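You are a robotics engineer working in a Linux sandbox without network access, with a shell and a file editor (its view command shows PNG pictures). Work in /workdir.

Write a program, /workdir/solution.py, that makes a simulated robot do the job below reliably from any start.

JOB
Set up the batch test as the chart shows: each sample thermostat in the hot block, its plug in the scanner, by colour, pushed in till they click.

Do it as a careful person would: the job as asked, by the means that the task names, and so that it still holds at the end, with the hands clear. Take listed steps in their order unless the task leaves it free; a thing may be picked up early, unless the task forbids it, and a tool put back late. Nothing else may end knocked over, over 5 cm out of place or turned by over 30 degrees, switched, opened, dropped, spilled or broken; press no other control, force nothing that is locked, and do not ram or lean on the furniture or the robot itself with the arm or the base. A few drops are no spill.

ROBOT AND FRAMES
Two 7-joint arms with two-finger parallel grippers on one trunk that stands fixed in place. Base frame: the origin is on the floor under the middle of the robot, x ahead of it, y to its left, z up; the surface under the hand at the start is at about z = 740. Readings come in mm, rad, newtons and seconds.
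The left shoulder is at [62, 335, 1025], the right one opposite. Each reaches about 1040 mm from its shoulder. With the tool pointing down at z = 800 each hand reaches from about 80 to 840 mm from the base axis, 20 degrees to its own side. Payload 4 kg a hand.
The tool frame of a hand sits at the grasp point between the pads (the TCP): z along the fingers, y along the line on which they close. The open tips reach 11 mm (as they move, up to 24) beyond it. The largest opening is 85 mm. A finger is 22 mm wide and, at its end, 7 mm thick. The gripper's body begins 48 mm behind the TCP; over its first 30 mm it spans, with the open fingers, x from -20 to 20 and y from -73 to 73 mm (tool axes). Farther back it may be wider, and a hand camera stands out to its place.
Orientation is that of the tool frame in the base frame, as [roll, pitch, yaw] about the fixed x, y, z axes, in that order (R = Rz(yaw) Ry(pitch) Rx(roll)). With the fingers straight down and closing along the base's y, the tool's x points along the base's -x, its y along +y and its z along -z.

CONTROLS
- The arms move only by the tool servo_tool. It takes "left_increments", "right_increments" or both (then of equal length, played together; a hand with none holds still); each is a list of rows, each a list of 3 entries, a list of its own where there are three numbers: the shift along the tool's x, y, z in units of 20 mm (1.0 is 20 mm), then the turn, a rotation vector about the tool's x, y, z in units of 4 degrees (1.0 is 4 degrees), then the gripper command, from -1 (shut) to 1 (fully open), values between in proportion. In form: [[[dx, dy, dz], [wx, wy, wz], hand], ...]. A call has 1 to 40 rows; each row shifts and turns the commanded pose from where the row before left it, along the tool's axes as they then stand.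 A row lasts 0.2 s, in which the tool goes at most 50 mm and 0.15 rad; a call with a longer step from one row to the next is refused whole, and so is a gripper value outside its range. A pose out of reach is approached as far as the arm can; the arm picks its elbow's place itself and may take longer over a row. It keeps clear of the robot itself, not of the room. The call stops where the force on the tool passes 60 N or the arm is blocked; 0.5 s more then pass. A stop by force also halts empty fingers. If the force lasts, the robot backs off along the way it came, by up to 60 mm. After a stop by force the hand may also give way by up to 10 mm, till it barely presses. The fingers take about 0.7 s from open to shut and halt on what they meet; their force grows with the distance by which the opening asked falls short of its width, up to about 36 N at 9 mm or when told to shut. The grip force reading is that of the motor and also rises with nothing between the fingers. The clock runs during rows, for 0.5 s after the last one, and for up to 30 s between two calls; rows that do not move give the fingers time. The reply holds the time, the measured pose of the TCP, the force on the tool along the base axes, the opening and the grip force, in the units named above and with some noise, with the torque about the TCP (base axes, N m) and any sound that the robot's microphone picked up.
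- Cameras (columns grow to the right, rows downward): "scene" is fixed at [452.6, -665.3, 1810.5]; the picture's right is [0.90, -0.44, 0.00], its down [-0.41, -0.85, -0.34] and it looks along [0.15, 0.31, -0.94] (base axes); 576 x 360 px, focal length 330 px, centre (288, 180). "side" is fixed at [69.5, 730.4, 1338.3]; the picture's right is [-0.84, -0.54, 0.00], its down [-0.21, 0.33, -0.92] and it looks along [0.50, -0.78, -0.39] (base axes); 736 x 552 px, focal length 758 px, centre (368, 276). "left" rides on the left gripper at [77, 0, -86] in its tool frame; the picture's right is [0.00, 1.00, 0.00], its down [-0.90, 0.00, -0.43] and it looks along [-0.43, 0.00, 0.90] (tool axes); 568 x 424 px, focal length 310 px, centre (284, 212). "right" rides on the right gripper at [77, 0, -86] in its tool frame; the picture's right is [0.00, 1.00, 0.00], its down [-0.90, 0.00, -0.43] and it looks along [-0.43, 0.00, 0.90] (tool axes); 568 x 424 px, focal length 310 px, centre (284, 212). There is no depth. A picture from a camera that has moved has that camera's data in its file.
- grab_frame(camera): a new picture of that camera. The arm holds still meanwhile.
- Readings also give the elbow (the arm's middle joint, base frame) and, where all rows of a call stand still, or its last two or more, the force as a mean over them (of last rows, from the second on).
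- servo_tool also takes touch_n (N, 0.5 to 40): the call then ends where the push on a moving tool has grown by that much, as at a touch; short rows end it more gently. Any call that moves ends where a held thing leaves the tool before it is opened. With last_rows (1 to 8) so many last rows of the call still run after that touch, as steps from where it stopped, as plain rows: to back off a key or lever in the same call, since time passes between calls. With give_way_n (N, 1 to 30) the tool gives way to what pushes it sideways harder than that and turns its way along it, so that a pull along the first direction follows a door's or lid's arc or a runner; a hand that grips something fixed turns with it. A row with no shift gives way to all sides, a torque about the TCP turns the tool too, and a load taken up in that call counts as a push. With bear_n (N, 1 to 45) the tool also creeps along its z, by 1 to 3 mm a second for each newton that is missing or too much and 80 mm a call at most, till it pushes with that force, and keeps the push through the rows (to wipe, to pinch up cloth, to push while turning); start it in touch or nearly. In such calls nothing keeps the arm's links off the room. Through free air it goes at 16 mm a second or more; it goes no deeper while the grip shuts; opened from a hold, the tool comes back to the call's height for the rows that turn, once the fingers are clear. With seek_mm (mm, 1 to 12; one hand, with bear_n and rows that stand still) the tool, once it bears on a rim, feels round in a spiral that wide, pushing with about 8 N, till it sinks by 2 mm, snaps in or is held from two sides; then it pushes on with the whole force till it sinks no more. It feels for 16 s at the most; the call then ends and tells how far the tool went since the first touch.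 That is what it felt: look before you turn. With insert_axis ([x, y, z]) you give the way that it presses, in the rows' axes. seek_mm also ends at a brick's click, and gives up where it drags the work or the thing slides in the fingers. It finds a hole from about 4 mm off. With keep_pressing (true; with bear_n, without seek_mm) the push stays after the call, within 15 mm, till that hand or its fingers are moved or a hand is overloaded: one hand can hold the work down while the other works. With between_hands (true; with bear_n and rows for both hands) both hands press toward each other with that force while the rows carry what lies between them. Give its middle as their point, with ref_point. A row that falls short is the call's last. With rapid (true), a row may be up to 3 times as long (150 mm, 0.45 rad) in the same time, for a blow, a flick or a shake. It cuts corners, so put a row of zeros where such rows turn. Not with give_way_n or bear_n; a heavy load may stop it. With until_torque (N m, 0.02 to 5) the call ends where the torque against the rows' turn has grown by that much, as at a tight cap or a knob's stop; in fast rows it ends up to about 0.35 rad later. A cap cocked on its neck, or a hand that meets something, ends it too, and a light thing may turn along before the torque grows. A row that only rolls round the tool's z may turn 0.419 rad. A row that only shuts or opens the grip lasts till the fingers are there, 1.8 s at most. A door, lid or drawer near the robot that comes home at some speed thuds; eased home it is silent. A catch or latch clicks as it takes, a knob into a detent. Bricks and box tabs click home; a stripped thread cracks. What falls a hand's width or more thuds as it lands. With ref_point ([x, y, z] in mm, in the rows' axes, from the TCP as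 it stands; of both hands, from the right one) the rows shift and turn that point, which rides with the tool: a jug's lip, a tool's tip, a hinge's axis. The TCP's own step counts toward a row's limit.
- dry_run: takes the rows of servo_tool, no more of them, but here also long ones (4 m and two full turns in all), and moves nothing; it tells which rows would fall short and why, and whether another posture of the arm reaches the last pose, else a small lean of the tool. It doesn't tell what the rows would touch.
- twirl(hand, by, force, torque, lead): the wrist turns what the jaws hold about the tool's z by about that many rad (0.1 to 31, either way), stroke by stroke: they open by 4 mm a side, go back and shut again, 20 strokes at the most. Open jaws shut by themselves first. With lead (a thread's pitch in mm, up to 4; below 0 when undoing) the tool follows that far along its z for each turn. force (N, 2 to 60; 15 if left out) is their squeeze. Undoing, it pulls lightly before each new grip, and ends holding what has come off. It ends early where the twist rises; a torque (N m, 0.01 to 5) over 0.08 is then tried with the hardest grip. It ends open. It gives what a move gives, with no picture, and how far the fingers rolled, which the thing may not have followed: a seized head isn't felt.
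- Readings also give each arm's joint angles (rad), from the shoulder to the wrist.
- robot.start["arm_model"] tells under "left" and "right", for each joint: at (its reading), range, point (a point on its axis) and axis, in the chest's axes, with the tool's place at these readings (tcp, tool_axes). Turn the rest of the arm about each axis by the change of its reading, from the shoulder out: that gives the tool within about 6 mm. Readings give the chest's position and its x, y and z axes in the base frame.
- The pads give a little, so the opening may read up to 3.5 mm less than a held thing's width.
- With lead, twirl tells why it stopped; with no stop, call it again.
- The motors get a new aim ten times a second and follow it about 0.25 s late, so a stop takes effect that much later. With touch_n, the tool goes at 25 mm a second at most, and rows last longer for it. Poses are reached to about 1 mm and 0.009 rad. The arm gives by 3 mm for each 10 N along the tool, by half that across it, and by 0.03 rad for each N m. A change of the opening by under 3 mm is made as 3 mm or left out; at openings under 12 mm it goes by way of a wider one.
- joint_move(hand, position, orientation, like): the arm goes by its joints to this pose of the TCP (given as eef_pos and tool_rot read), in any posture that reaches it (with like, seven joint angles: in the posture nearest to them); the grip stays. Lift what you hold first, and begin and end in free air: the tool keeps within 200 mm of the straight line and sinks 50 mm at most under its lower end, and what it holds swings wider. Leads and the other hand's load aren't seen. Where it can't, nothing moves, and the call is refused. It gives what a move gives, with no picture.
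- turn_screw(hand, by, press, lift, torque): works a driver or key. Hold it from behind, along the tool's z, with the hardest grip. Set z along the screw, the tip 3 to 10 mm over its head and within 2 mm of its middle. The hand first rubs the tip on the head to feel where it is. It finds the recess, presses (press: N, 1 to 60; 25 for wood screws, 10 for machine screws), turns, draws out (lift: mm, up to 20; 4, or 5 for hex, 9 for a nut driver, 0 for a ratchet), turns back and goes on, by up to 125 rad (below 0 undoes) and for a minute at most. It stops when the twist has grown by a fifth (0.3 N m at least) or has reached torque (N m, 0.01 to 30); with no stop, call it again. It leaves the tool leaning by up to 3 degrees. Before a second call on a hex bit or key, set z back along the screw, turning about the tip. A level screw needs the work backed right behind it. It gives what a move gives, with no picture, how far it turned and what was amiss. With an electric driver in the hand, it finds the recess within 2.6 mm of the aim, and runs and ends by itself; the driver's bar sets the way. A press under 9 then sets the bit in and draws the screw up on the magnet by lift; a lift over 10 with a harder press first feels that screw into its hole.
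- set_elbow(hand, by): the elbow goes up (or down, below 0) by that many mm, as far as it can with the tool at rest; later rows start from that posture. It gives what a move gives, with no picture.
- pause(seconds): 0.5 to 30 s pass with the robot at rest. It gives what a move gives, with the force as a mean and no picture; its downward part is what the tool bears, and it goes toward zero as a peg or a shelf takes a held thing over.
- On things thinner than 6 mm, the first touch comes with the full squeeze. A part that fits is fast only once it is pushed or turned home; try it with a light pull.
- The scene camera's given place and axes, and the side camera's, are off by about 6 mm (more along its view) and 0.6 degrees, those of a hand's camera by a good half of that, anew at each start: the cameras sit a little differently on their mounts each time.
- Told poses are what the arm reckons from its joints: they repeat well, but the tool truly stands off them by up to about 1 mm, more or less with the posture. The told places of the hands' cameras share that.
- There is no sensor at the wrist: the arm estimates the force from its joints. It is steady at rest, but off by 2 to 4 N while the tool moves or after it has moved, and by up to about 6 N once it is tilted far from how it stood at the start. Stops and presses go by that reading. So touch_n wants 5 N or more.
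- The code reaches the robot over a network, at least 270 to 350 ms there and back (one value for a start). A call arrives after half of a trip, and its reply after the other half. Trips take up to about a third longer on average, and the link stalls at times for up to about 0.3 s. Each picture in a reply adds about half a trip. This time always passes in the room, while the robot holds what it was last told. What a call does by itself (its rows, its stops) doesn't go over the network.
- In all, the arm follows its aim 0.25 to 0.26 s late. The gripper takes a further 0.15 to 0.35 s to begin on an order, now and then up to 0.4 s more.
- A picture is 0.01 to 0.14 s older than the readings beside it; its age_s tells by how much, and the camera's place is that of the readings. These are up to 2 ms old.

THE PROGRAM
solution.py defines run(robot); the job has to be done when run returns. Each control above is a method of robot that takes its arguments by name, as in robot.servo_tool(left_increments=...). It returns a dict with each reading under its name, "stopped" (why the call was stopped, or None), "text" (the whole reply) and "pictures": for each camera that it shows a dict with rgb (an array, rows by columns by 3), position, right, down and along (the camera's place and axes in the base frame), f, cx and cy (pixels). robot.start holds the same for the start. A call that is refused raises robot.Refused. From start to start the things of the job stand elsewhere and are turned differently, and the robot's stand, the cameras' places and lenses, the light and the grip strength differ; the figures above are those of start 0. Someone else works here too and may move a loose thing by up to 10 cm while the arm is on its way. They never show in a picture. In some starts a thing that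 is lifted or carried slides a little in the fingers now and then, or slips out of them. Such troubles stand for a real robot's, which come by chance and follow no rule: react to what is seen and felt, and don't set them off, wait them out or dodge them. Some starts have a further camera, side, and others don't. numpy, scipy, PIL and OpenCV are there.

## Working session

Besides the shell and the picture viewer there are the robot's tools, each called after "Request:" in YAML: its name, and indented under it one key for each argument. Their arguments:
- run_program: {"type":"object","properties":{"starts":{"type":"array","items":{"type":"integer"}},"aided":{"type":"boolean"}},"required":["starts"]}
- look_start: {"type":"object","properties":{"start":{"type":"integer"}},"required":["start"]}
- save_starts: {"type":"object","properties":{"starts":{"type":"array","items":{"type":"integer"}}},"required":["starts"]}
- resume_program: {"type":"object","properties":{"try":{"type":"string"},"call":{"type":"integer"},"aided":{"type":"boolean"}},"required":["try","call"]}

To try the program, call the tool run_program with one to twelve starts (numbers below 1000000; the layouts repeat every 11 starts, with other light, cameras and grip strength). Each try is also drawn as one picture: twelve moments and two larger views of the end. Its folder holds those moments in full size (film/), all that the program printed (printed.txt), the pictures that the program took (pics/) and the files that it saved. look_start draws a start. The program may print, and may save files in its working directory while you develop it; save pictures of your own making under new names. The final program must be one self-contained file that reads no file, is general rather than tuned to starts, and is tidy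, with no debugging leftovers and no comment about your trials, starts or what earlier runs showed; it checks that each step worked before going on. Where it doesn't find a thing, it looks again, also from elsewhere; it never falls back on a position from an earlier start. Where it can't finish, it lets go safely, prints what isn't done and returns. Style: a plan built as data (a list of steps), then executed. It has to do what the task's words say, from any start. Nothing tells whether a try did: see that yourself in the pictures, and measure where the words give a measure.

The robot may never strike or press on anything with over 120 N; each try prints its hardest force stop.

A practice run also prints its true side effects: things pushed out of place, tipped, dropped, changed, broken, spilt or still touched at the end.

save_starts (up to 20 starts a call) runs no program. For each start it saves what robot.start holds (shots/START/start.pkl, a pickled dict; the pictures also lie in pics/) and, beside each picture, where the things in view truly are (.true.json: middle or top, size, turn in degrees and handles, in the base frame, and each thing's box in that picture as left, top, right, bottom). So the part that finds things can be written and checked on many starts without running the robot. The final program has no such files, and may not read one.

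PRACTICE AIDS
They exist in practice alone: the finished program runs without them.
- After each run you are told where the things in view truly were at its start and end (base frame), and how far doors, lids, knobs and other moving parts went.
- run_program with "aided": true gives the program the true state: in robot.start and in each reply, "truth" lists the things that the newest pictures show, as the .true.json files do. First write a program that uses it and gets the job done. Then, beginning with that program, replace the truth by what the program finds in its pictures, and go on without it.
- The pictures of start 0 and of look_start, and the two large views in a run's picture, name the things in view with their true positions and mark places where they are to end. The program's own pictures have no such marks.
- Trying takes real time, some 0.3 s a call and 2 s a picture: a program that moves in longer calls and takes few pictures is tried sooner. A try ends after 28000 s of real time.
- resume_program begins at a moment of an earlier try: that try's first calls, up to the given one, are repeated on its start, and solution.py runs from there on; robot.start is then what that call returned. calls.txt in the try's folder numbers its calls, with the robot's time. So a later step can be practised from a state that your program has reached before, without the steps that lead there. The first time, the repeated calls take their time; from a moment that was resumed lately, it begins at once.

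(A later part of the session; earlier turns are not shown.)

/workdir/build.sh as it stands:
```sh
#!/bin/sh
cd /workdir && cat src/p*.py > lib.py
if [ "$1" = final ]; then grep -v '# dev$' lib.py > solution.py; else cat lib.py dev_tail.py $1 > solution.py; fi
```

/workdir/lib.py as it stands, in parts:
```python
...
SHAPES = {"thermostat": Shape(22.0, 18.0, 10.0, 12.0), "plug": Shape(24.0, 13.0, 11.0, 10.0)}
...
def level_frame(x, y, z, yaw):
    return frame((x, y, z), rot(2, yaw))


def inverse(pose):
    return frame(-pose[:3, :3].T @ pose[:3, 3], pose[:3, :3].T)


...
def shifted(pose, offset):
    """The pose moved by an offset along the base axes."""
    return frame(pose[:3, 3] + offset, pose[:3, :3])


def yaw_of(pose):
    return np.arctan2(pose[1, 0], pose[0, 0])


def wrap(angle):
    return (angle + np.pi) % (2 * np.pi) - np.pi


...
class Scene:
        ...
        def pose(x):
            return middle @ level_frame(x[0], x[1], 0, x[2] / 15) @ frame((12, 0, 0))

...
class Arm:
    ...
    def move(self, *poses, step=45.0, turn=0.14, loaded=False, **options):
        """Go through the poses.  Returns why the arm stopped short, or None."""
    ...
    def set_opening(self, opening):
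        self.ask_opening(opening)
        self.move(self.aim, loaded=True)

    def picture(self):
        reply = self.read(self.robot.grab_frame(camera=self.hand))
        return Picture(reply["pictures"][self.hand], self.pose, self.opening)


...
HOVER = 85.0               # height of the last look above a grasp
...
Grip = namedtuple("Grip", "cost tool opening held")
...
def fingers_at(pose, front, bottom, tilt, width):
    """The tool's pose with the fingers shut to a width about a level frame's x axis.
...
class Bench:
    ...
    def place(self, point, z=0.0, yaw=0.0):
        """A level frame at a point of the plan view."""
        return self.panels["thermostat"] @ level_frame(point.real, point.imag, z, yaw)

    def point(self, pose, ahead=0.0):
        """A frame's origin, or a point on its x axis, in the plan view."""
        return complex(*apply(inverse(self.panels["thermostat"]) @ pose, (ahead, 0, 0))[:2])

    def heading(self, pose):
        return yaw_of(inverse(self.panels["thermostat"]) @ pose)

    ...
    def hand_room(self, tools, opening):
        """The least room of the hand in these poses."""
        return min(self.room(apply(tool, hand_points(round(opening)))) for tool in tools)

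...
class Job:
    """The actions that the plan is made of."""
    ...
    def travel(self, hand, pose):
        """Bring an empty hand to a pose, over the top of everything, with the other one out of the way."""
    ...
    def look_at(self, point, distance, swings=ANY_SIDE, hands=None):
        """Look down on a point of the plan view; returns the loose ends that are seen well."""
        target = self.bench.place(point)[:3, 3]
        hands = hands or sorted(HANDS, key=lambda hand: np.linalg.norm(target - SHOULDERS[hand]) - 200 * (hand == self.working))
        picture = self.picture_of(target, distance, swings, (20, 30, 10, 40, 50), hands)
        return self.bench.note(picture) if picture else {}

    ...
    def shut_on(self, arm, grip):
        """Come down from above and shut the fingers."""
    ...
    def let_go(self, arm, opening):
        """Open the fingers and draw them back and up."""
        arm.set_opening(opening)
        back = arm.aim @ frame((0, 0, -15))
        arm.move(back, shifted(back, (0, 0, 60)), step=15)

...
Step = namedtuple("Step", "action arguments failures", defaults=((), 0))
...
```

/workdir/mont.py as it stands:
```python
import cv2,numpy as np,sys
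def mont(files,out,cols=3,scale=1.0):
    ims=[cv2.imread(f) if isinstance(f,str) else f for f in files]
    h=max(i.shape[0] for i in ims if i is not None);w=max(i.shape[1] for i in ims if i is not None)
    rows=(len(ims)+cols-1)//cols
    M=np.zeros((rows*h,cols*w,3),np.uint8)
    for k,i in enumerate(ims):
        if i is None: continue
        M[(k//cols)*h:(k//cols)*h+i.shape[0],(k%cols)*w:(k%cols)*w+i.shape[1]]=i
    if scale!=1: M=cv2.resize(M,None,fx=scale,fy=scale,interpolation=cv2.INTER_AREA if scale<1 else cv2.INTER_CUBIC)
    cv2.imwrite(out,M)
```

View /workdir/runs/010_start4/film.png

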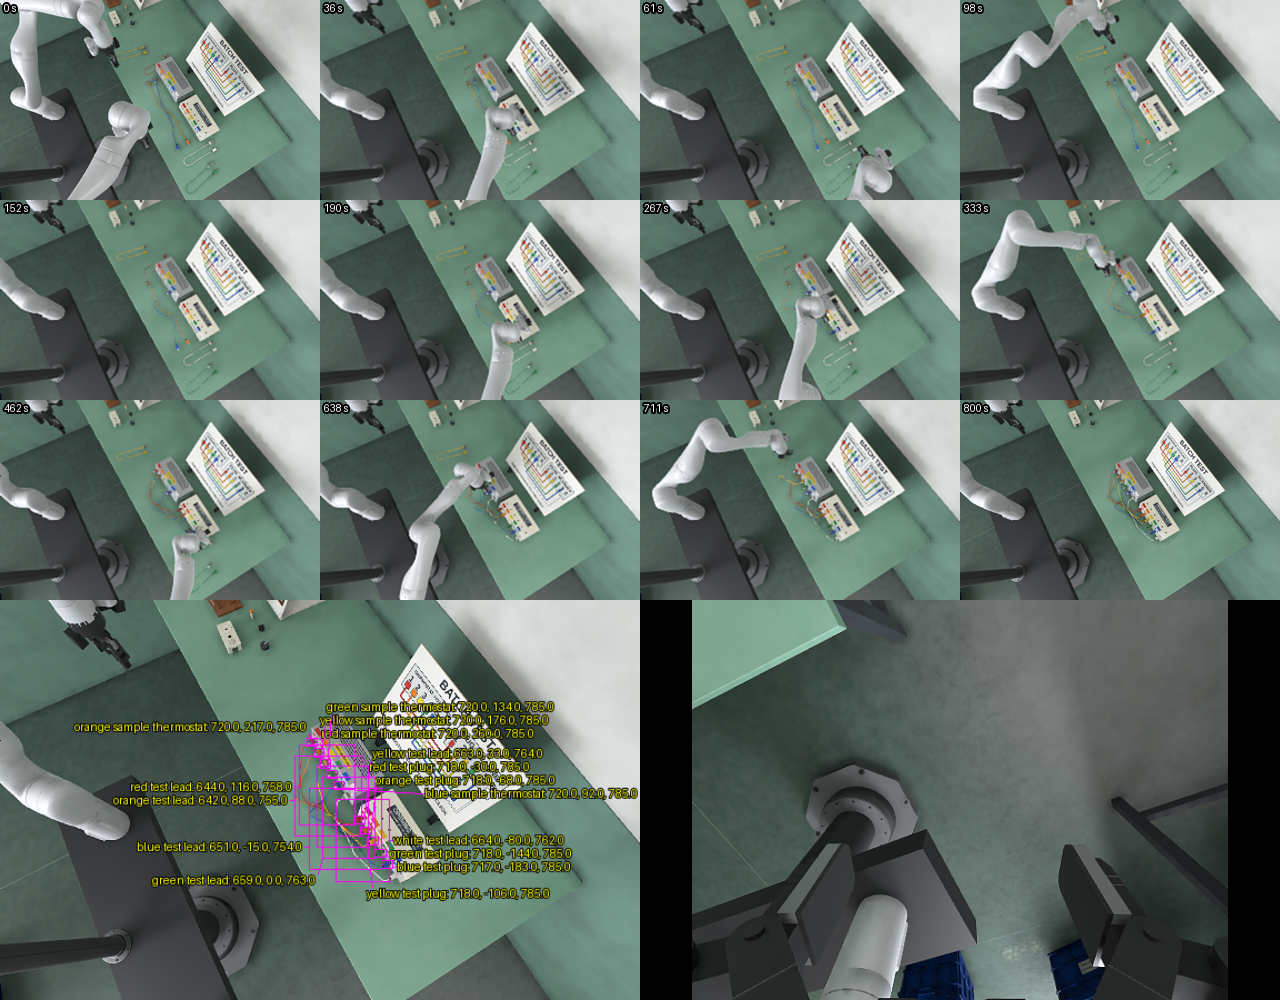

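```bash
cd /workdir && cat > dl.sh <<'EOF'
#!/bin/sh
# compact log
grep -v '^   push\| picture \|^ order Step(action=.plug_in\|snap$\|dry_run fly\|joint_move\|^ calibration' runs/$1/dev.txt | sed "s/('\([a-z]\)[a-z]*', '\([tp]\)[a-z]*')/\1\2/g; s/Step(action=//; s/arguments=//; s/; the commanded pose is now the measured one//; s/  */ /g" | cut -c1-${2:-170}
EOF
chmod +x dl.sh; sed -n '/\.479 picture/,/\.501 picture/p' runs/010_start4/dev.txt | cut -c1-120; ./dl.sh 010_start8 | head -120
```

```text
   .479 picture left plug_in/depth/depths/picture_of None
 depths thermostat {'blue': (-3.25, 0.61)}
   push [-5.6 -0.1 -0.2] [-1.2  0.5  2. ] 3.6 False
   push [-3.   0.2 -0.1] [-0.7 -0.5  0.7] 3.6 False
   push [-1.8 -0.7 -0.9] [-6.2  0.9  2.2] 1.2 False
   push [-1.5 -0.7 -1.2] [-10.2   1.5   3.4] 1.2 False
   push [-1.1 -0.9 -1.5] [-14.4   1.3   3.3] 1.2 False
   push [-0.5 -1.4 -1.6] [-18.8   2.6   4.7] 1.2 False
   push [ 0.4 -1.6 -1.6] [-22.5   2.8   4.9] 1.2 False
   push [ 1.6 -1.4 -1.4] [-26.6   3.6   6.4] 1.2 False
   push [ 2.7 -1.3 -1.1] [-28.6   4.3   5.5] 1.2 False
   push [ 3. -1. -1.] [-34.5   5.4   7.6] 1.2 False
   push [ 3.2 -1.  -0.9] [-36.2   3.3   7.9] 1.2 False
   .501 picture left plug_in/depth/depths/picture_of None
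 order 'find_boxes', (), failures=0) []
 order 'survey', (), failures=0) []
 order 'connect', ('orange',), failures=0) [('r', 1.27), ('o', -7.93), ('y', 2.3), ('g', 2.07), ('b', -4.38), ('w', -2.53)]
 op plan right home (-78-392j) heading -94 tilt 20 opening 27 cost 0.0 route 0.07 [-78.-377.j -75.-333.j -74.-223.j -49.-223.j] z 62
 in hand -0.25 0.49 13.2 [-1.6 0.5 0.1]
 depths plug {'orange': (-0.25, 0.49)}
 ot plan right home (-72+69j) heading 88 tilt 20 opening 32 cost 0.0 route 0.00 [-70.+63.j -50.+63.j] z 62
 in hand 0.0 0.56 18.0 [-1.1 1.4 1.2]
 depths thermostat {'orange': (0.0, 0.44)}
 order 'connect', ('blue',), failures=0) [('r', 0.73), ('y', 1.46), ('g', 2.08), ('b', -4.98), ('w', -3.84)]
 bt plan right home (-129+135j) heading 101 tilt 20 opening 32 cost 0.0 route 0.02 [-127.+117.j -120. +65.j -120. -63.j -50. -63.j] z 62
 in hand -0.5 0.53 18.0 [-0.8 0.4 0.9]
 depths thermostat {'blue': (0.0, 0.61)}
 bp plan right home (-32-312j) heading -42 tilt 15 opening 48 cost 9.6 route 0.00 [-48.-318.j -70.-324.j -69.-337.j -49.-337.j] z 62
 in hand 0.75 0.44 12.8 [-0.7 -0.1 0.8]
 depths plug {'blue': (0.0, 0.58)}
 order 'connect', ('white',), failures=0) [('r', 0.02), ('y', 0.49), ('g', 3.24), ('w', -3.98)]
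 wp plan right home (-19-466j) heading -33 tilt 15 opening 27 cost 1.0 route 0.02 [-32.-471.j -70.-486.j -69.-375.j -49.-375.j] z 62
 in hand 0.25 0.1 13.2 [-0.2 1.2 0. ]
 depths plug {'white': (-0.25, 0.65)}
 wt plan right DRAW (-87-395j) heading 6 tilt 10 opening 24 cost 0.4 route 1.00 [-120.-515.j] z 22
 .184 servo_tool right plug_in/draw/move 288.1 [301.7, -617.2, 788.2] 1.6 [15.8, 3.1, -1.2] stopped in row 10 (right hand): the force on the tool passed its limit at 67 N
 drawn stopped in row 10 (right hand): the force on the tool passed its limit at 67 N (the readings are from after the stop) 1.6 [15.8 3.1 -1.2]
plug_in white thermostat: drawing its cord: stopped in row 10 (right hand): the force on the tool passed its limit at 67 N (the readings are from after the stop)
 wt plan right DRAW (-72-408j) heading 13 tilt 10 opening 24 cost 0.5 route 1.23 [-120.-528.j] z 22
 drawn None 1.6 [0. 0.3 0. ]
 wt plan right home (-80-473j) heading 13 tilt 15 opening 32 cost 1.0 route 0.05 [-79.-441.j -75.-344.j -75.-105.j -50.-105.j] z 62
plug_in white thermostat: it is nowhere to be seen
plug_in white thermostat: it is nowhere to be seen
 order 'connect', ('red',), failures=0) [('r', 0.02), ('y', 0.49), ('g', 0.07)]
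 order 'free', (rp,), failures=0) []
 rp plan right DRAW (-48+148j) heading 0 tilt 10 opening 24 cost 0.4 route 1.52 [-190.+188.j] z 22
 drawn None 1.2 [-1.1 1.4 0.7]
 order 'connect', ('green',), failures=0) [('r', 0.08), ('y', 0.57), ('g', 0.07)]
 gp plan right home (-49-555j) heading -1 tilt 15 opening 27 cost 1.0 route 0.13 [-56.-532.j -75.-465.j -74.-299.j -49.-299.j] z 62
 in hand -0.25 0.38 13.2 [-2. 0.7 1. ]
 depths plug {'green': (0.25, 0.46)}
 gt plan right home (-75-510j) heading 0 tilt 15 opening 32 cost 2.5 route 0.05 [-75.-468.j -75.-339.j -75. -21.j -50. -21.j] z 62
 gt plan right home (-50-511j) heading -18 tilt 15 opening 32 cost 1.0 route 0.05 [-56.-468.j -75.-339.j -75. -21.j -50. -21.j] z 62
 in hand -0.25 0.37 18.0 [-1.2 1.1 0.1]
 depths thermostat {'green': (-0.25, 0.49)}
 order 'connect', ('red',), failures=0) [('r', 0.08), ('y', 0.57)]
 rp plan right home (-64+173j) heading 2 tilt 20 opening 27 cost 0.0 route 0.62 [-67.+142.j -75. +48.j -75.-185.j -50.-185.j] z 62
 in hand 0.5 0.45 12.8 [-3.2 1.1 0.1]
 depths plug {'red': (-0.75, 0.51)}
 rt plan right home (-110+172j) heading 69 tilt 20 opening 32 cost 0.0 route 0.00 [-70.+105.j -50.+105.j] z 62
plug_in red thermostat: no hand can get at it
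plug_in red thermostat: no hand can get at it
plug_in red thermostat: no hand can get at it
 order 'connect', ('yellow',), failures=0) [('y', 0.49)]
 order 'free', (yp,), failures=0) []
 yp plan right DRAW (-26+408j) heading 74 tilt 40 opening 24 cost 2.2 route 1.63 [-120.+368.j] z 22
 drawn None 0.4 [-0.2 3.9 -1.8]
 order 'connect', ('yellow',), failures=0) [('y', 0.33)]
 order 'free', (yp,), failures=0) []
 yp plan left DRAW (-42+362j) heading 10 tilt 40 opening 29 cost 2.9 route 1.98 [-80.+162.j] z 22
 drawn None 0.4 [-2.7 -0.4 3.5]
 order 'connect', ('yellow',), failures=0) [('y', 0.07)]
 yt plan right home (-8+269j) heading 65 tilt 20 opening 32 cost 0.0 route 0.07 [-25.+274.j -75.+289.j -75. +21.j -50. +21.j] z 62
 .424 servo_tool right plug_in/take_home/carry/move 698.4 [821.4, -179.0, 824.2] 0.0 [-2.0, 1.3, -0.2] stopped in row 3 (right hand): the held thing left the tool None
plug_in yellow thermostat: carrying it: stopped in row 3 (right hand): the held thing left the tool
 yt plan right home (-5+274j) heading 65 tilt 20 opening 32 cost 0.8 route 0.07 [ -34.+279.j -120.+294.j -120. +21.j -50. +21.j] z 62
 in hand -0.5 0.57 18.0 [-1.8 0.7 -0.8]
 depths thermostat {'yellow': (-0.25, 0.41)}
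 yp plan right DRAW (-101+25j) heading 0 tilt 10 opening 24 cost 0.4 route 1.43 [-190.+145.j] z 22
 .465 servo_tool right plug_in/draw/move 756.9 [623.2, -251.7, 793.4] 1.6 [2.8, -16.4, -2.0] stopped in row 14 (right hand): the arm was blocked None
 drawn stopped in row 14 (right hand): the arm was blocked 1.6 [ 2.8 -16.4 -2. ]
plug_in yellow plug: drawing its cord: stopped in row 14 (right hand): the arm was blocked
 yp plan right DRAW (-94+45j) heading -2 tilt 10 opening 24 cost 0.4 route 1.20 [-215.-35.j] z 22
 drawn None 0.4 [-0.8 1.9 -1.5]
 .484 servo_tool right plug_in/draw/look_at/picture_of/picture_from/travel/fly/move 787.4 [521.4, -218.5, 912.6] 85.2 [-1.4, 0.5, -0.2] None thud
 yp plan right DRAW (-170+23j) heading -26 tilt 10 opening 24 cost 0.6 route 1.45 [-120.-97.j] z 22
 yp plan right DRAW (-171+23j) heading -25 tilt 10 opening 24 cost 0.6 route 1.45 [-120.-97.j] z 22
 yp plan right DRAW (-163+20j) heading -26 tilt 10 opening 24 cost 0.6 route 1.75 [-120.-100.j] z 22
 yp plan right DRAW (-177+26j) heading -22 tilt 10 opening 24 cost 0.6 route 1.50 [-80.+26.j] z 22
 yp plan right DRAW (-189+30j) heading -13 tilt 10 opening 24 cost 0.5 route 1.93 [-80.+110.j] z 22
 yp plan right DRAW (-180+28j) heading -19 tilt 10 opening 24 cost 0.6 route 2.25 [-80.-92.j] z 22
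plug_in yellow plug: it does not stay in sight and in reach
 yp plan right DRAW (-180+28j) heading -21 tilt 10 opening 24 cost 0.6 route 1.61 [-80.-92.j] z 22
 yp plan right DRAW (-177+26j) heading -23 tilt 10 opening 24 cost 0.6 route 1.80 [-80.+66.j] z 22
 yp plan right DRAW (-180+28j) heading -20 tilt 10 opening 24 cost 0.6 route 1.61 [-80.-92.j] z 22
 yp plan right DRAW (-173+25j) heading -24 tilt 10 opening 24 cost 0.6 route 1.45 [-120.-95.j] z 22
 yp plan right DRAW (-180+28j) heading -20 tilt 10 opening 24 cost 0.6 route 1.61 [-80.-92.j] z 22
 yp plan right DRAW (-169+23j) heading -25 tilt 10 opening 24 cost 0.6 route 1.49 [-80.-57.j] z 22
plug_in yellow plug: it does not stay in sight and in reach
 order 'inspect', (), failures=0) []
 depths thermostat {'red': (-0.75, -0.25), 'orange': (0.0, 0.47), 'yellow': (-3.25, 0.46), 'green': (0.25, 0.45), 'blue': (-0.25, 0.48), 'white': (2.75, -0.01)}
INSPECT yellow thermostat -3.25
 depths plug {'red': (-0.25, 0.39), 'orange': (-0.25, 0.44), 'yellow': (-11.75, -0.6), 'green': (0.0, 0.42), 'blue': (-0.75, 0.37), 'white': (-1.5, 0.41)}
plug_in red thermostat: no hand can get at it
plug_in red thermostat: no hand can get at it
plug_in red thermostat: no hand can get at it
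 depths thermostat {'yellow': (-3.25, 0.47)}
 depths thermostat {'yellow': (-3.0, 0.45)}
 .887 servo_tool right plug_in/push_from_behind/press/move 1420.3 [645.5, -324.6, 801.8] 1.6 [-3.3, 1.6, 1.3] stopped in row 2 (right hand): the arm was blocked None
 depths thermostat {'yellow': (-0.75, 0.41)}
 yp plan right DRAW (-181+28j) heading -15 tilt 10 opening 24 cost 0.5 route 1.61 [-80.-92.j] z 22
 yp plan right DRAW (-189+30j) heading -10 tilt 10 opening 24 cost 0.5 route 1.72 [-80.+110.j] z 22
 yp plan right DRAW (-180+28j) heading -16 tilt 10 opening 24 cost 0.5 route 1.60 [-80.-92.j] z 22
 yp plan right DRAW (-181+28j) heading -17 tilt 10 opening 24 cost 0.5 route 1.62 [-80.-92.j] z 22
 yp plan right DRAW (-180+28j) heading -16 tilt 10 opening 24 cost 0.5 route 1.60 [-80.-92.j] z 22
 yp plan right DRAW (-180+27j) heading -17 tilt 10 opening 24 cost 0.5 route 1.60 [-80.-93.j] z 22
plug_in yellow plug: it does not stay in sight and in reach
 yp plan right DRAW (-189+30j) heading -11 tilt 10 opening 24 cost 0.5 route 1.92 [-80.+110.j] z 22
 yp plan right DRAW (-180+28j) heading -17 tilt 10 opening 24 cost 0.5 route 1.60 [-80.-92.j] z 22
 yp plan right DRAW (-189+30j) heading -10 tilt 10 opening 24 cost 0.5 route 1.93 [-80.+110.j] z 22
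 yp plan right DRAW (-180+27j) heading -17 tilt 10 opening 24 cost 0.5 route 1.60 [-80.-93.j] z 22
 yp plan right DRAW (-180+28j) heading -15 tilt 10 opening 24 cost 0.5 route 1.60 [-80.-92.j] z 22
 yp plan right DRAW (-189+30j) heading -10 tilt 10 opening 24 cost 0.5 route 1.93 [-80.+110.j] z 22
plug_in yellow plug: it does not stay in sight and in reach
 yp plan right DRAW (-169+24j) heading -22 tilt 10 opening 24 cost 0.6 route 1.62 [-80.-56.j] z 22
 yp plan right DRAW (-181+28j) heading -16 tilt 10 opening 24 cost 0.5 route 1.61 [-80.-92.j] z 22
 yp plan right DRAW (-170+24j) heading -24 tilt 10 opening 24 cost 0.6 route 1.45 [-120.-96.j] z 22
 yp plan right DRAW (-189+30j) heading -11 tilt 10 opening 24 cost 0.5 route 1.92 [-80.+110.j] z 22
 yp plan right DRAW (-189+30j) heading -9 tilt 10 opening 24 cost 0.5 route 2.02 [-80.+110.j] z 22
 yp plan right DRAW (-181+28j) heading -16 tilt 10 opening 24 cost 0.5 route 1.60 [-80.-92.j] z 22
plug_in yellow plug: it does not stay in sight and in reach
plug_in white thermostat: it is nowhere to be seen
plug_in white thermostat: it is nowhere to be seen
plug_in white thermostat: the left arm cannot get there: it found no way there; nothing moved
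```

```bash
cd /workdir && python view.py 010_start4 119 122 134 137 303 314 --raw
```

```text
(no output)
```

View /workdir/v/a.png

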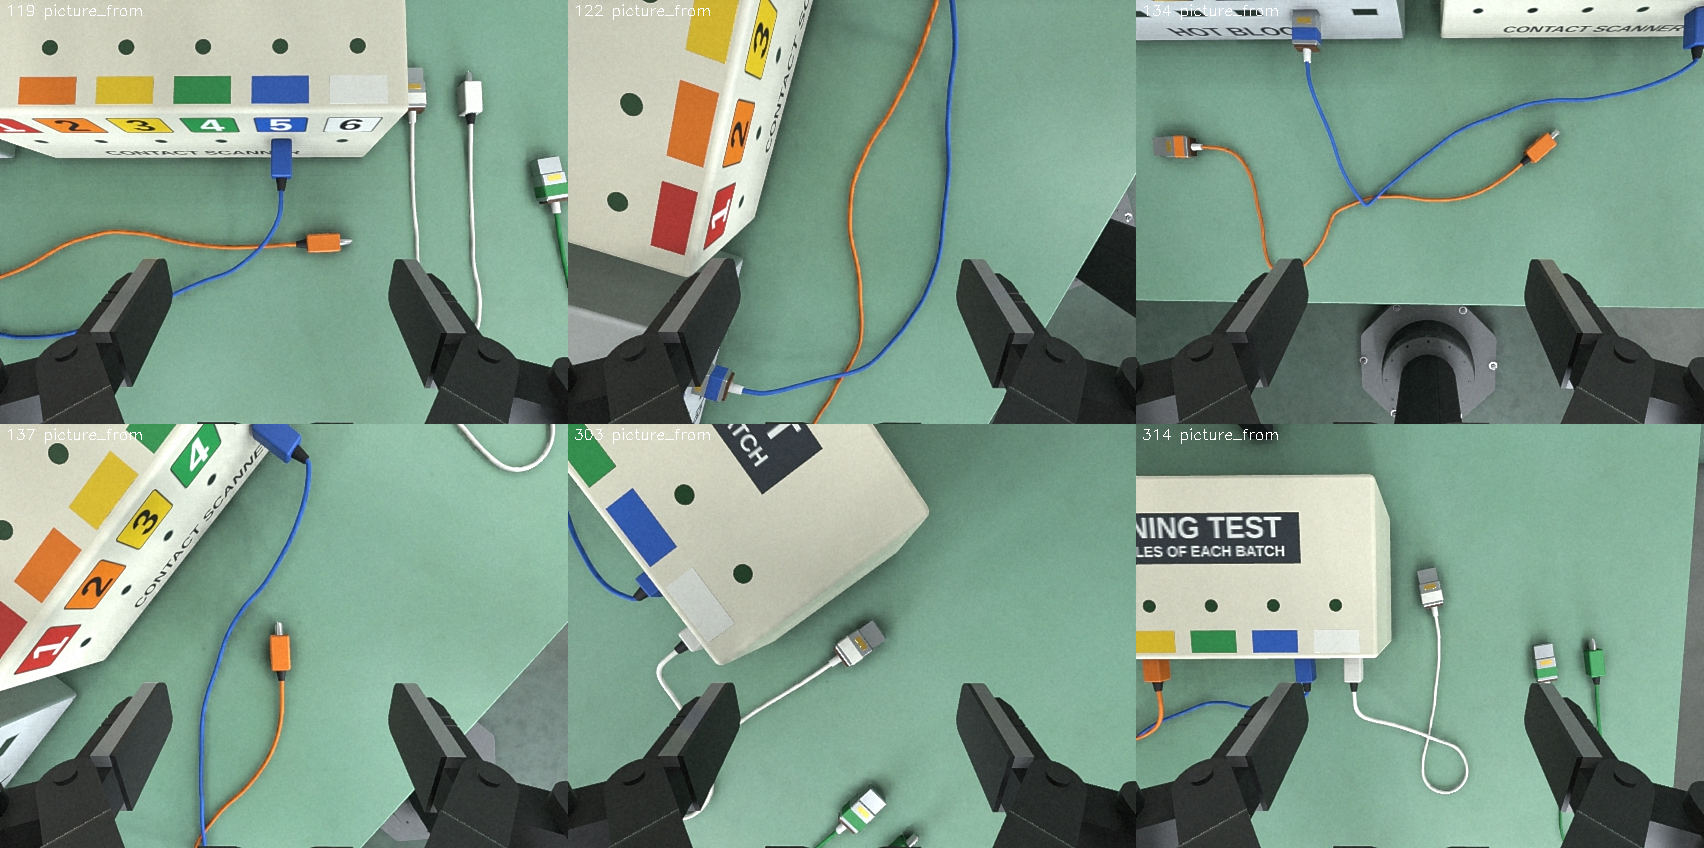

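```bash
cd /workdir && grep ' picture ' runs/010_start8/dev.txt | awk '{print $1, $4}' | sed 's/picture_from//; s/plug_in.//; s/picture_of//; s/line_up/LU/' | sed -n '22,75p' | tr '\n' ' '
```

```text
.107 take_home/carry/picture .121 depth/depths/ .124 LU/confirm/ .133 take_home/carry/picture .148 depth/depths/ .151 LU/confirm/ .160 take_home/carry/picture .174 depth/depths/ .177 LU/confirm/ .189 draw/look_at/ .192 LU/confirm/ .204 draw/look_at/ .207 LU/confirm/ .210 LU/confirm/look_at .213 LU/search/look_at .216 LU/search/look_at .219 LU/search/look_at .222 LU/search/look_at .225 LU/search/look_at .228 LU/search/look_at .231 LU/search/look_at .234 LU/search/look_at .237 LU/search/look_at .240 LU/search/look_at .243 LU/search/look_at .248 LU/search/look_at .251 LU/search/look_at .254 LU/search/look_at .257 LU/search/look_at .260 LU/search/look_at .265 LU/search/look_at .268 LU/search/look_at .271 free/LU/confirm/ .283 free/draw/look_at/ .286 LU/confirm/ .295 take_home/carry/picture .309 depth/depths/ .312 LU/confirm/ .315 LU/confirm/ .324 take_home/carry/picture .340 depth/depths/ .343 LU/confirm/ .352 take_home/carry/picture .365 depth/depths/ .368 LU/confirm/ .371 LU/confirm/look_at .374 free/LU/confirm/ .386 free/draw/look_at/ .391 free/LU/confirm/ .394 free/LU/confirm/ .397 free/LU/confirm/ .400 free/LU/confirm/ .412 free/draw/look_at/ .417 LU/confirm/ 
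```

```bash
cd /workdir && python view.py 010_start8 174 177 189 192 204 207 365 368 371
```

```text
(no output)
```

View /workdir/v/a.png

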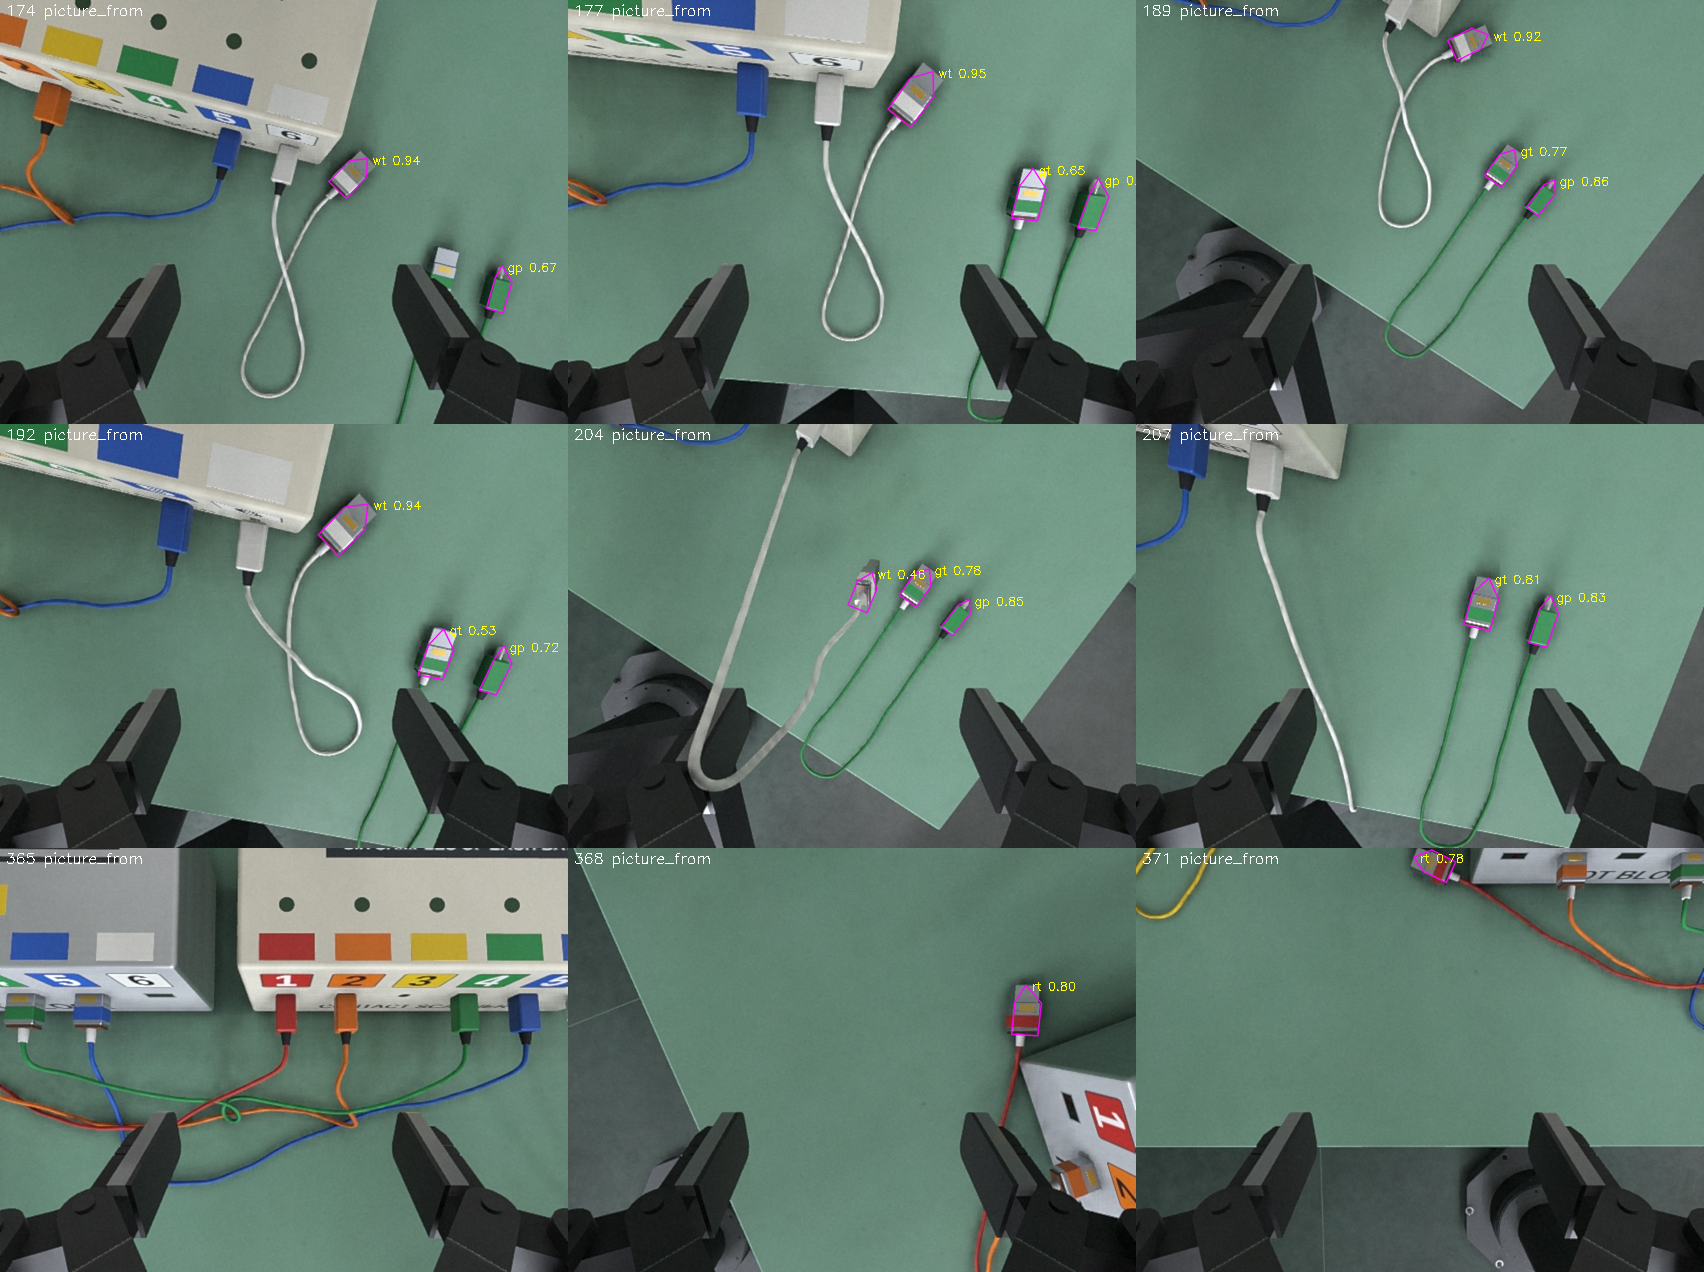

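```bash
cd /workdir && cat > x_slide.py <<'EOF'

def _slide(self, name, heading, tilt, pull, force, hand, offset=0.0, turn=0.0):
    b = self.bench
    self.look_at(b.point(b.ends[name].pose), 220, (heading + np.pi / 2 * np.sign(-heading), 0), [hand])
    end = b.ends[name].pose
    shape = SHAPES[name[1]]
    held = b.place(b.point(end, -11), shape.height, heading)
    tool = fingers_at(held, 11 if tilt == 0 else 22 * np.cos(tilt) + offset, 0, tilt, 0)
    print("X", name, np.round(b.point(end), 1), round(np.degrees(b.heading(end))), "room", round(b.hand_room([tool], 0), 1))
    arm = self.travel(hand, shifted(tool, (0, 0, HOVER)))
    arm.set_opening(0)
    arm.move(shifted(tool, (0, 0, 8)), step=15)
    st = arm.move(shifted(tool, (0, 0, -3)), step=2, touch_n=5)
    print("  touch", st, np.round(arm.pose[:3, 3] - tool[:3, 3], 1), arm.force)
    off = b.panels["thermostat"][:3, :2] @ (pull.real, pull.imag)
    goal = shifted(held @ level_frame(0, 0, 0, turn), off) @ inverse(held) @ arm.aim
    st = arm.move(goal, step=5, turn=0.06, loaded=True, bear_n=force)
    print("  slid", st, np.round(arm.pose[:3, 3] - goal[:3, 3], 1), arm.force)
    arm.aim = arm.pose
    arm.picture()
    arm.move(shifted(arm.aim, (0, 0, 60)), step=15)
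    was = b.point(end, -11)
    self.look_at(was + pull, 220, hands=[hand])
    if name in b.ends:
        print("X  moved", np.round(b.point(b.ends[name].pose, -11) - was, 1), "wanted", pull, "turned", round(np.degrees(wrap(yaw_of(b.ends[name].pose) - yaw_of(end)))), "score", round(b.ends[name].score, 2))


def _trial(self):
    self.look_at(-70 - 530j, 300)
    self.look_at(70 - 480j, 300)
    r = np.radians
    _slide(self, ("white", "plug"), r(90), r(0), -50j, 5, "right")
    _slide(self, ("white", "thermostat"), r(90), r(10), -50j, 5, "right", 3)
    _slide(self, ("green", "plug"), r(90), r(10), -50j, 5, "right", 3)
    _slide(self, ("green", "thermostat"), r(0), r(20), -60 + 0j, 5, "right", 0, r(30))
    _slide(self, ("green", "plug"), r(90), r(25), -40 - 30j, 8, "right", 4)


Job.trial = _trial
def make_plan():
    return [Step("find_boxes"), Step("trial", (), 2)]
EOF
./build.sh x_slide.py
```

```text
(no output)
```

Request:
run_program:
  starts: [4]

```text
start 4: the program ran to its end; ended at 176 s after 103 calls; force stops 0; side effects: none; picture: runs/011_start4/film.png
truly, at the start (base frame, mm): red test lead middle [732.0, 305.0, 742.0]; red sample thermostat middle [830.0, 346.0, 745.0], turned -58.0 degrees; red test plug middle [852.0, 308.0, 745.0], turned -58.0 degrees; orange test lead middle [645.0, 6.0, 742.0]; orange sample thermostat middle [634.0, 228.0, 745.0], turned 0.0 degrees; orange test plug middle [660.0, -217.0, 745.0], turned -177.0 degrees; yellow test lead middle [624.0, 479.0, 742.0]; yellow sample thermostat middle [739.0, 477.0, 745.0], turned -102.0 degrees; yellow test plug middle [728.0, 435.0, 745.0], turned -102.0 degrees; green test lead middle [595.0, -422.0, 742.0]; green sample thermostat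 middle [706.0, -382.0, 745.0], turned -81.0 degrees; green test plug middle [711.0, -425.0, 745.0], turned -81.0 degrees; blue test lead middle [639.0, 7.0, 742.0]; blue sample thermostat middle [684.0, 229.0, 745.0], turned -12.0 degrees; blue test plug middle [591.0, -213.0, 745.0], turned 168.0 degrees; white test lead middle [663.0, -303.0, 742.0]
truly, at the end (base frame, mm): red test lead middle [732.0, 305.0, 742.0]; red sample thermostat middle [830.0, 346.0, 745.0], turned -58.0 degrees; red test plug middle [852.0, 308.0, 745.0], turned -58.0 degrees; orange test lead middle [645.0, 6.0, 742.0]; orange sample thermostat middle [634.0, 228.0, 745.0], turned 0.0 degrees; orange test plug middle [660.0, -217.0, 745.0], turned -177.0 degrees; yellow test lead middle [624.0, 479.0, 742.0]; yellow sample thermostat middle [739.0, 477.0, 745.0], turned -102.0 degrees; yellow test plug middle [728.0, 435.0, 745.0], turned -102.0 degrees; green test lead middle [576.0, -446.0, 742.0]; green sample thermostat middle [688.0, -380.0, 745.0], turned -69.0 degrees; green test plug middle [686.0, -460.0, 745.0], turned -72.0 degrees; blue test lead middle [639.0, 7.0, 742.0]; blue sample thermostat middle [684.0, 229.0, 745.0], turned -12.0 degrees; blue test plug middle [591.0, -213.0, 745.0], turned 168.0 degrees; white test lead middle [666.0, -315.0, 742.0]
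X  moved (1.9-23j) wanted (-0-50j) turned -7 score 0.93
X ('green', 'plug') (-3-578.9j) 9 room 90.2
X  moved (0.9-43.5j) wanted (-0-50j) turned -3 score 0.92
X ('green', 'thermostat') (-10.6-535.5j) 10 room 85.2
X  moved (-18.3+0.3j) wanted (-60+0j) turned 11 score 0.88
X ('green', 'plug') (-2.2-623.6j) 3 room 167.3
X  moved (-25.3+8.5j) wanted (-40-30j) turned 15 score 0.93
Not done: red thermostat, red plug, orange thermostat, orange plug, yellow thermostat, yellow plug, green ther
```

```bash
cd /workdir && grep -A4 '^X (' runs/011_start4/dev.txt | grep -v picture | cut -c1-200; grep '^X  ' runs/011_start4/dev.txt; grep 'trial/_trial\|_slide/picture ' runs/011_start4/dev.txt | grep -v look_at | cut -c1-80
```

```text
X ('white', 'plug') (58.9-479.6j) -1 room 13.2
   .35 dry_run fly right hand would fall short: row 1, 2 (row 1: joint 7 at its end (1 is at the shoulder); short by 7.0 mm and 0.244 rad; another posture of the arm reaches the last pose)
   .37 joint_move right _trial/_slide/travel/fly/swing_to 67.0 [721.9, -325.0, 890.0] 85.2 [0.002, 0.991, -0.009, 0.759, 0.005, 1.388, 1.562] None None
  touch None [-0.2 -0.4 -0.3] [-1.1  0.1  3. ]
  slid None [ 0.4 -0.4  0.7] [-0.6 -0.6  0.4]
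--
X ('white', 'thermostat') (58.6-435.3j) 1 room 11.9
   .55 servo_tool right _trial/_slide/move 98.5 [769.1, -271.8, 775.0] 0.0 [-0.9, 0.2, 2.4] stopped in row 6 (right hand): the force on the tool changed by as much as was asked; the commanded pose now
  touch stopped in row 6 (right hand): the force on the tool changed by as much as was asked; the commanded pose now lies on the row's line, as far along as the tool got [-0.4 -0.1 -0.6] [-0.9  0.2  2
  slid None [-0.1  1.  -2.4] [0.5 1.5 4.2]
--
X ('green', 'plug') (-3-578.9j) 9 room 90.2
   .69 servo_tool right _trial/_slide/move 121.8 [707.1, -416.7, 776.2] 0.0 [-0.7, 0.3, 0.9] stopped in row 6 (right hand): the force on the tool changed by as much as was asked; the commanded pose no
  touch stopped in row 6 (right hand): the force on the tool changed by as much as was asked; the commanded pose now lies on the row's line, as far along as the tool got [-0.1 -0.2 -0.4] [-0.7  0.3  0
  slid None [1.9 3.4 0. ] [0.  4.9 6.4]
--
X ('green', 'thermostat') (-10.6-535.5j) 10 room 85.2
   .83 servo_tool right _trial/_slide/move 143.5 [701.7, -382.6, 775.8] 0.0 [-0.2, -1.7, 2.1] stopped in row 6 (right hand): the force on the tool changed by as much as was asked; the commanded pose n
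  touch stopped in row 6 (right hand): the force on the tool changed by as much as was asked; the commanded pose now lies on the row's line, as far along as the tool got [-0.2  0.3 -0.5] [-0.2 -1.7  2
  slid None [ 3.9  0.7 -9.8] [ 2.3 -1.6  2. ]
--
X ('green', 'plug') (-2.2-623.6j) 3 room 167.3
   .97 servo_tool right _trial/_slide/move 166.8 [708.0, -466.2, 777.1] 0.0 [-2.1, 0.0, 1.9] stopped in row 6 (right hand): the force on the tool changed by as much as was asked; the commanded pose no
  touch stopped in row 6 (right hand): the force on the tool changed by as much as was asked; the commanded pose now lies on the row's line, as far along as the tool got [ 0.4 -0.2 -0.3] [-2.1  0.   1
  slid None [ -0.7   4.2 -10.7] [-0.8  0.  -0.5]
X  moved (2.4-25.7j) wanted (-0-50j) turned -3 score 0.9
X  moved (1.9-23j) wanted (-0-50j) turned -7 score 0.93
X  moved (0.9-43.5j) wanted (-0-50j) turned -3 score 0.92
X  moved (-18.3+0.3j) wanted (-60+0j) turned 11 score 0.88
X  moved (-25.3+8.5j) wanted (-40-30j) turned 15 score 0.93
   .43 picture right _trial/_slide/picture None
   .57 picture right _trial/_slide/picture None
   .71 picture right _trial/_slide/picture None
   .85 picture right _trial/_slide/picture None
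   .99 picture right _trial/_slide/picture None
```

```bash
cd /workdir && cat > x_len.py <<'EOF'

def _len(self, name, swing, tilt, pull, front, hand, turn=0.0, rise=0.8):
    b = self.bench
    self.look_at(b.point(b.ends[name].pose), 220, (0, -0.6), [hand])
    end = b.ends[name].pose
    shape = SHAPES[name[1]]
    held = end @ level_frame(-10.5, 0, 0, swing)
    tool = fingers_at(held, front, rise - shape.height / 2, tilt, 42)
    print("X", name, np.round(b.point(end), 1), round(np.degrees(b.heading(end))), "room", round(b.hand_room([tool], 60), 1))
    arm = self.travel(hand, shifted(tool, (0, 0, HOVER)))
    self.shut_on(arm, Grip(0, tool, 60, held))
    arm.picture()
    op = arm.opening
    off = b.panels["thermostat"][:3, :2] @ (pull.real, pull.imag)
    goal = shifted(held @ level_frame(0, 0, 0, turn), off) @ inverse(held) @ arm.aim
    st = arm.move(shifted(arm.aim, (0, 0, 12)), shifted(goal, (0, 0, 12)), shifted(goal, (0, 0, 1.5)), step=12)
    arm.picture()
    print("  carried", st, op, arm.opening, arm.force)
    op2 = arm.opening
    self.let_go(arm, 56)
    was = b.point(end, -10.5)
    self.look_at(was + pull, 220, hands=[hand])
    if name in b.ends:
        print("X  moved", op, op2, np.round(b.point(b.ends[name].pose, -10.5) - was, 1), "wanted", pull, "turned", round(np.degrees(wrap(yaw_of(b.ends[name].pose) - yaw_of(end)))), "score", round(b.ends[name].score, 2))


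def _trial(self):
    self.look_at(-70 - 530j, 300)
    self.look_at(70 - 480j, 300)
    r = np.radians
    _len(self, ("white", "plug"), r(90), r(12), -70j, 4, "right")
    _len(self, ("white", "thermostat"), r(90), r(12), -60j, 4, "right", r(-20))
    _len(self, ("green", "plug"), r(90), r(25), -30j, 8, "right")
    _len(self, ("green", "thermostat"), r(90), r(25), -30j, 8, "right", r(30))
    _len(self, ("blue", "plug"), r(90), r(15), -30 + 0j, 11, "right", r(30))
    _len(self, ("orange", "plug"), r(75), r(15), -30 + 0j, 6, "right", r(30))


Job.trial = _trial
def make_plan():
    return [Step("find_boxes"), Step("trial", (), 2)]
EOF
./build.sh x_len.py
```

```text
(no output)
```

Request:
run_program:
  starts: [4]

```text
start 4: the program ran to its end; ended at 218 s after 137 calls; force stops 0; side effects: none; picture: runs/012_start4/film.png
truly, at the start (base frame, mm): red test lead middle [732.0, 305.0, 742.0]; red sample thermostat middle [830.0, 346.0, 745.0], turned -58.0 degrees; red test plug middle [852.0, 308.0, 745.0], turned -58.0 degrees; orange test lead middle [645.0, 6.0, 742.0]; orange sample thermostat middle [634.0, 228.0, 745.0], turned 0.0 degrees; orange test plug middle [660.0, -217.0, 745.0], turned -177.0 degrees; yellow test lead middle [624.0, 479.0, 742.0]; yellow sample thermostat middle [739.0, 477.0, 745.0], turned -102.0 degrees; yellow test plug middle [728.0, 435.0, 745.0], turned -102.0 degrees; green test lead middle [595.0, -422.0, 742.0]; green sample thermostat middle [706.0, -382.0, 745.0], turned -81.0 degrees; green test plug middle [711.0, -425.0, 745.0], turned -81.0 degrees; blue test lead middle [639.0, 7.0, 742.0]; blue sample thermostat middle [684.0, 229.0, 745.0], turned -12.0 degrees; blue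 test plug middle [591.0, -213.0, 745.0], turned 168.0 degrees; white test lead middle [663.0, -303.0, 742.0]
truly, at the end (base frame, mm): red test lead middle [732.0, 305.0, 742.0]; red sample thermostat middle [830.0, 346.0, 745.0], turned -58.0 degrees; red test plug middle [852.0, 308.0, 745.0], turned -58.0 degrees; orange test lead middle [640.0, -18.0, 742.0]; orange sample thermostat middle [634.0, 210.0, 745.0], turned 2.0 degrees; orange test plug middle [683.0, -227.0, 745.0], turned -122.0 degrees; yellow test lead middle [624.0, 479.0, 742.0]; yellow sample thermostat middle [739.0, 477.0, 745.0], turned -102.0 degrees; yellow test plug middle [728.0, 435.0, 745.0], turned -102.0 degrees; green test lead middle [590.0, -447.0, 742.0]; green sample thermostat middle [693.0, -399.0, 745.0], turned -66.0 degrees; green test plug middle [711.0, -453.0, 745.0], turned -80.0 degrees; blue test lead middle [614.0, 4.0, 742.0]; blue sample thermostat middle [682.0, 220.0, 745.0], turned -13.0 degrees; blue test plug middle [560.0, -207.0, 745.0], turned -164.0 degrees; white test lead middle [657.0, -336.0, 742.0]
X  moved 24.0 24.0 (0.5-28.1j) wanted (-0-30j) turned 0 score 0.93
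X ('green', 'thermostat') (-21.1-536.1j) 19 room 99.4
X  moved 34.0 34.0 (-3.2-16.1j) wanted (-0-30j) turned 5 score 0.88
X ('blue', 'plug') (-133.4-375.6j) -102 room 61.0
X  moved 34.0 34.0 (-32.6+6.4j) wanted (-30+0j) turned 28 score 0.9
X ('orange', 'plug') (-62.5-378.9j) -87 room 24.1
X  moved 0.0 0.0 (20.5-12j) wanted (-30+0j) turned 56 score 0.91
Not done: red thermostat, red plug, orange thermostat, orange plug, yellow thermostat, yellow plug, green ther
```

```bash
cd /workdir && grep '^X\|carried\|^trial\|stopped' runs/012_start4/dev.txt | cut -c1-200; python view.py 012_start4 $(grep '_len/picture ' runs/012_start4/dev.txt | awk '{print substr($1,2)}' | sed -n '1p;2p;3p;4p;6p;8p') --raw --crop
```

```text
X ('white', 'plug') (58.2-479.6j) -1 room 23.8
  carried None 32.8 32.8 [-0.4 -0.9  1.2]
X  moved 32.8 32.8 (-4.8-71.3j) wanted (-0-70j) turned -5 score 0.92
X ('white', 'thermostat') (57.7-435.5j) 1 room 15.7
  carried None 34.0 34.0 [-0.2 -0.4  2. ]
X  moved 34.0 34.0 (-8-56j) wanted (-0-60j) turned -19 score 0.95
X ('green', 'plug') (-4.1-578.7j) 9 room 133.9
  carried None 24.0 24.0 [-1.2  1.1  2. ]
X  moved 24.0 24.0 (0.5-28.1j) wanted (-0-30j) turned 0 score 0.93
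X ('green', 'thermostat') (-21.1-536.1j) 19 room 99.4
  carried the hand fell short 34.0 34.0 [-0.9  0.2  0.2]
X  moved 34.0 34.0 (-3.2-16.1j) wanted (-0-30j) turned 5 score 0.88
X ('blue', 'plug') (-133.4-375.6j) -102 room 61.0
  carried None 34.0 34.0 [ 0.4 -1.3 -0.5]
X  moved 34.0 34.0 (-32.6+6.4j) wanted (-30+0j) turned 28 score 0.9
X ('orange', 'plug') (-62.5-378.9j) -87 room 24.1
  carried None 0.0 0.0 [ 0.3 -0.3 -0.1]
X  moved 0.0 0.0 (20.5-12j) wanted (-30+0j) turned 56 score 0.91
```

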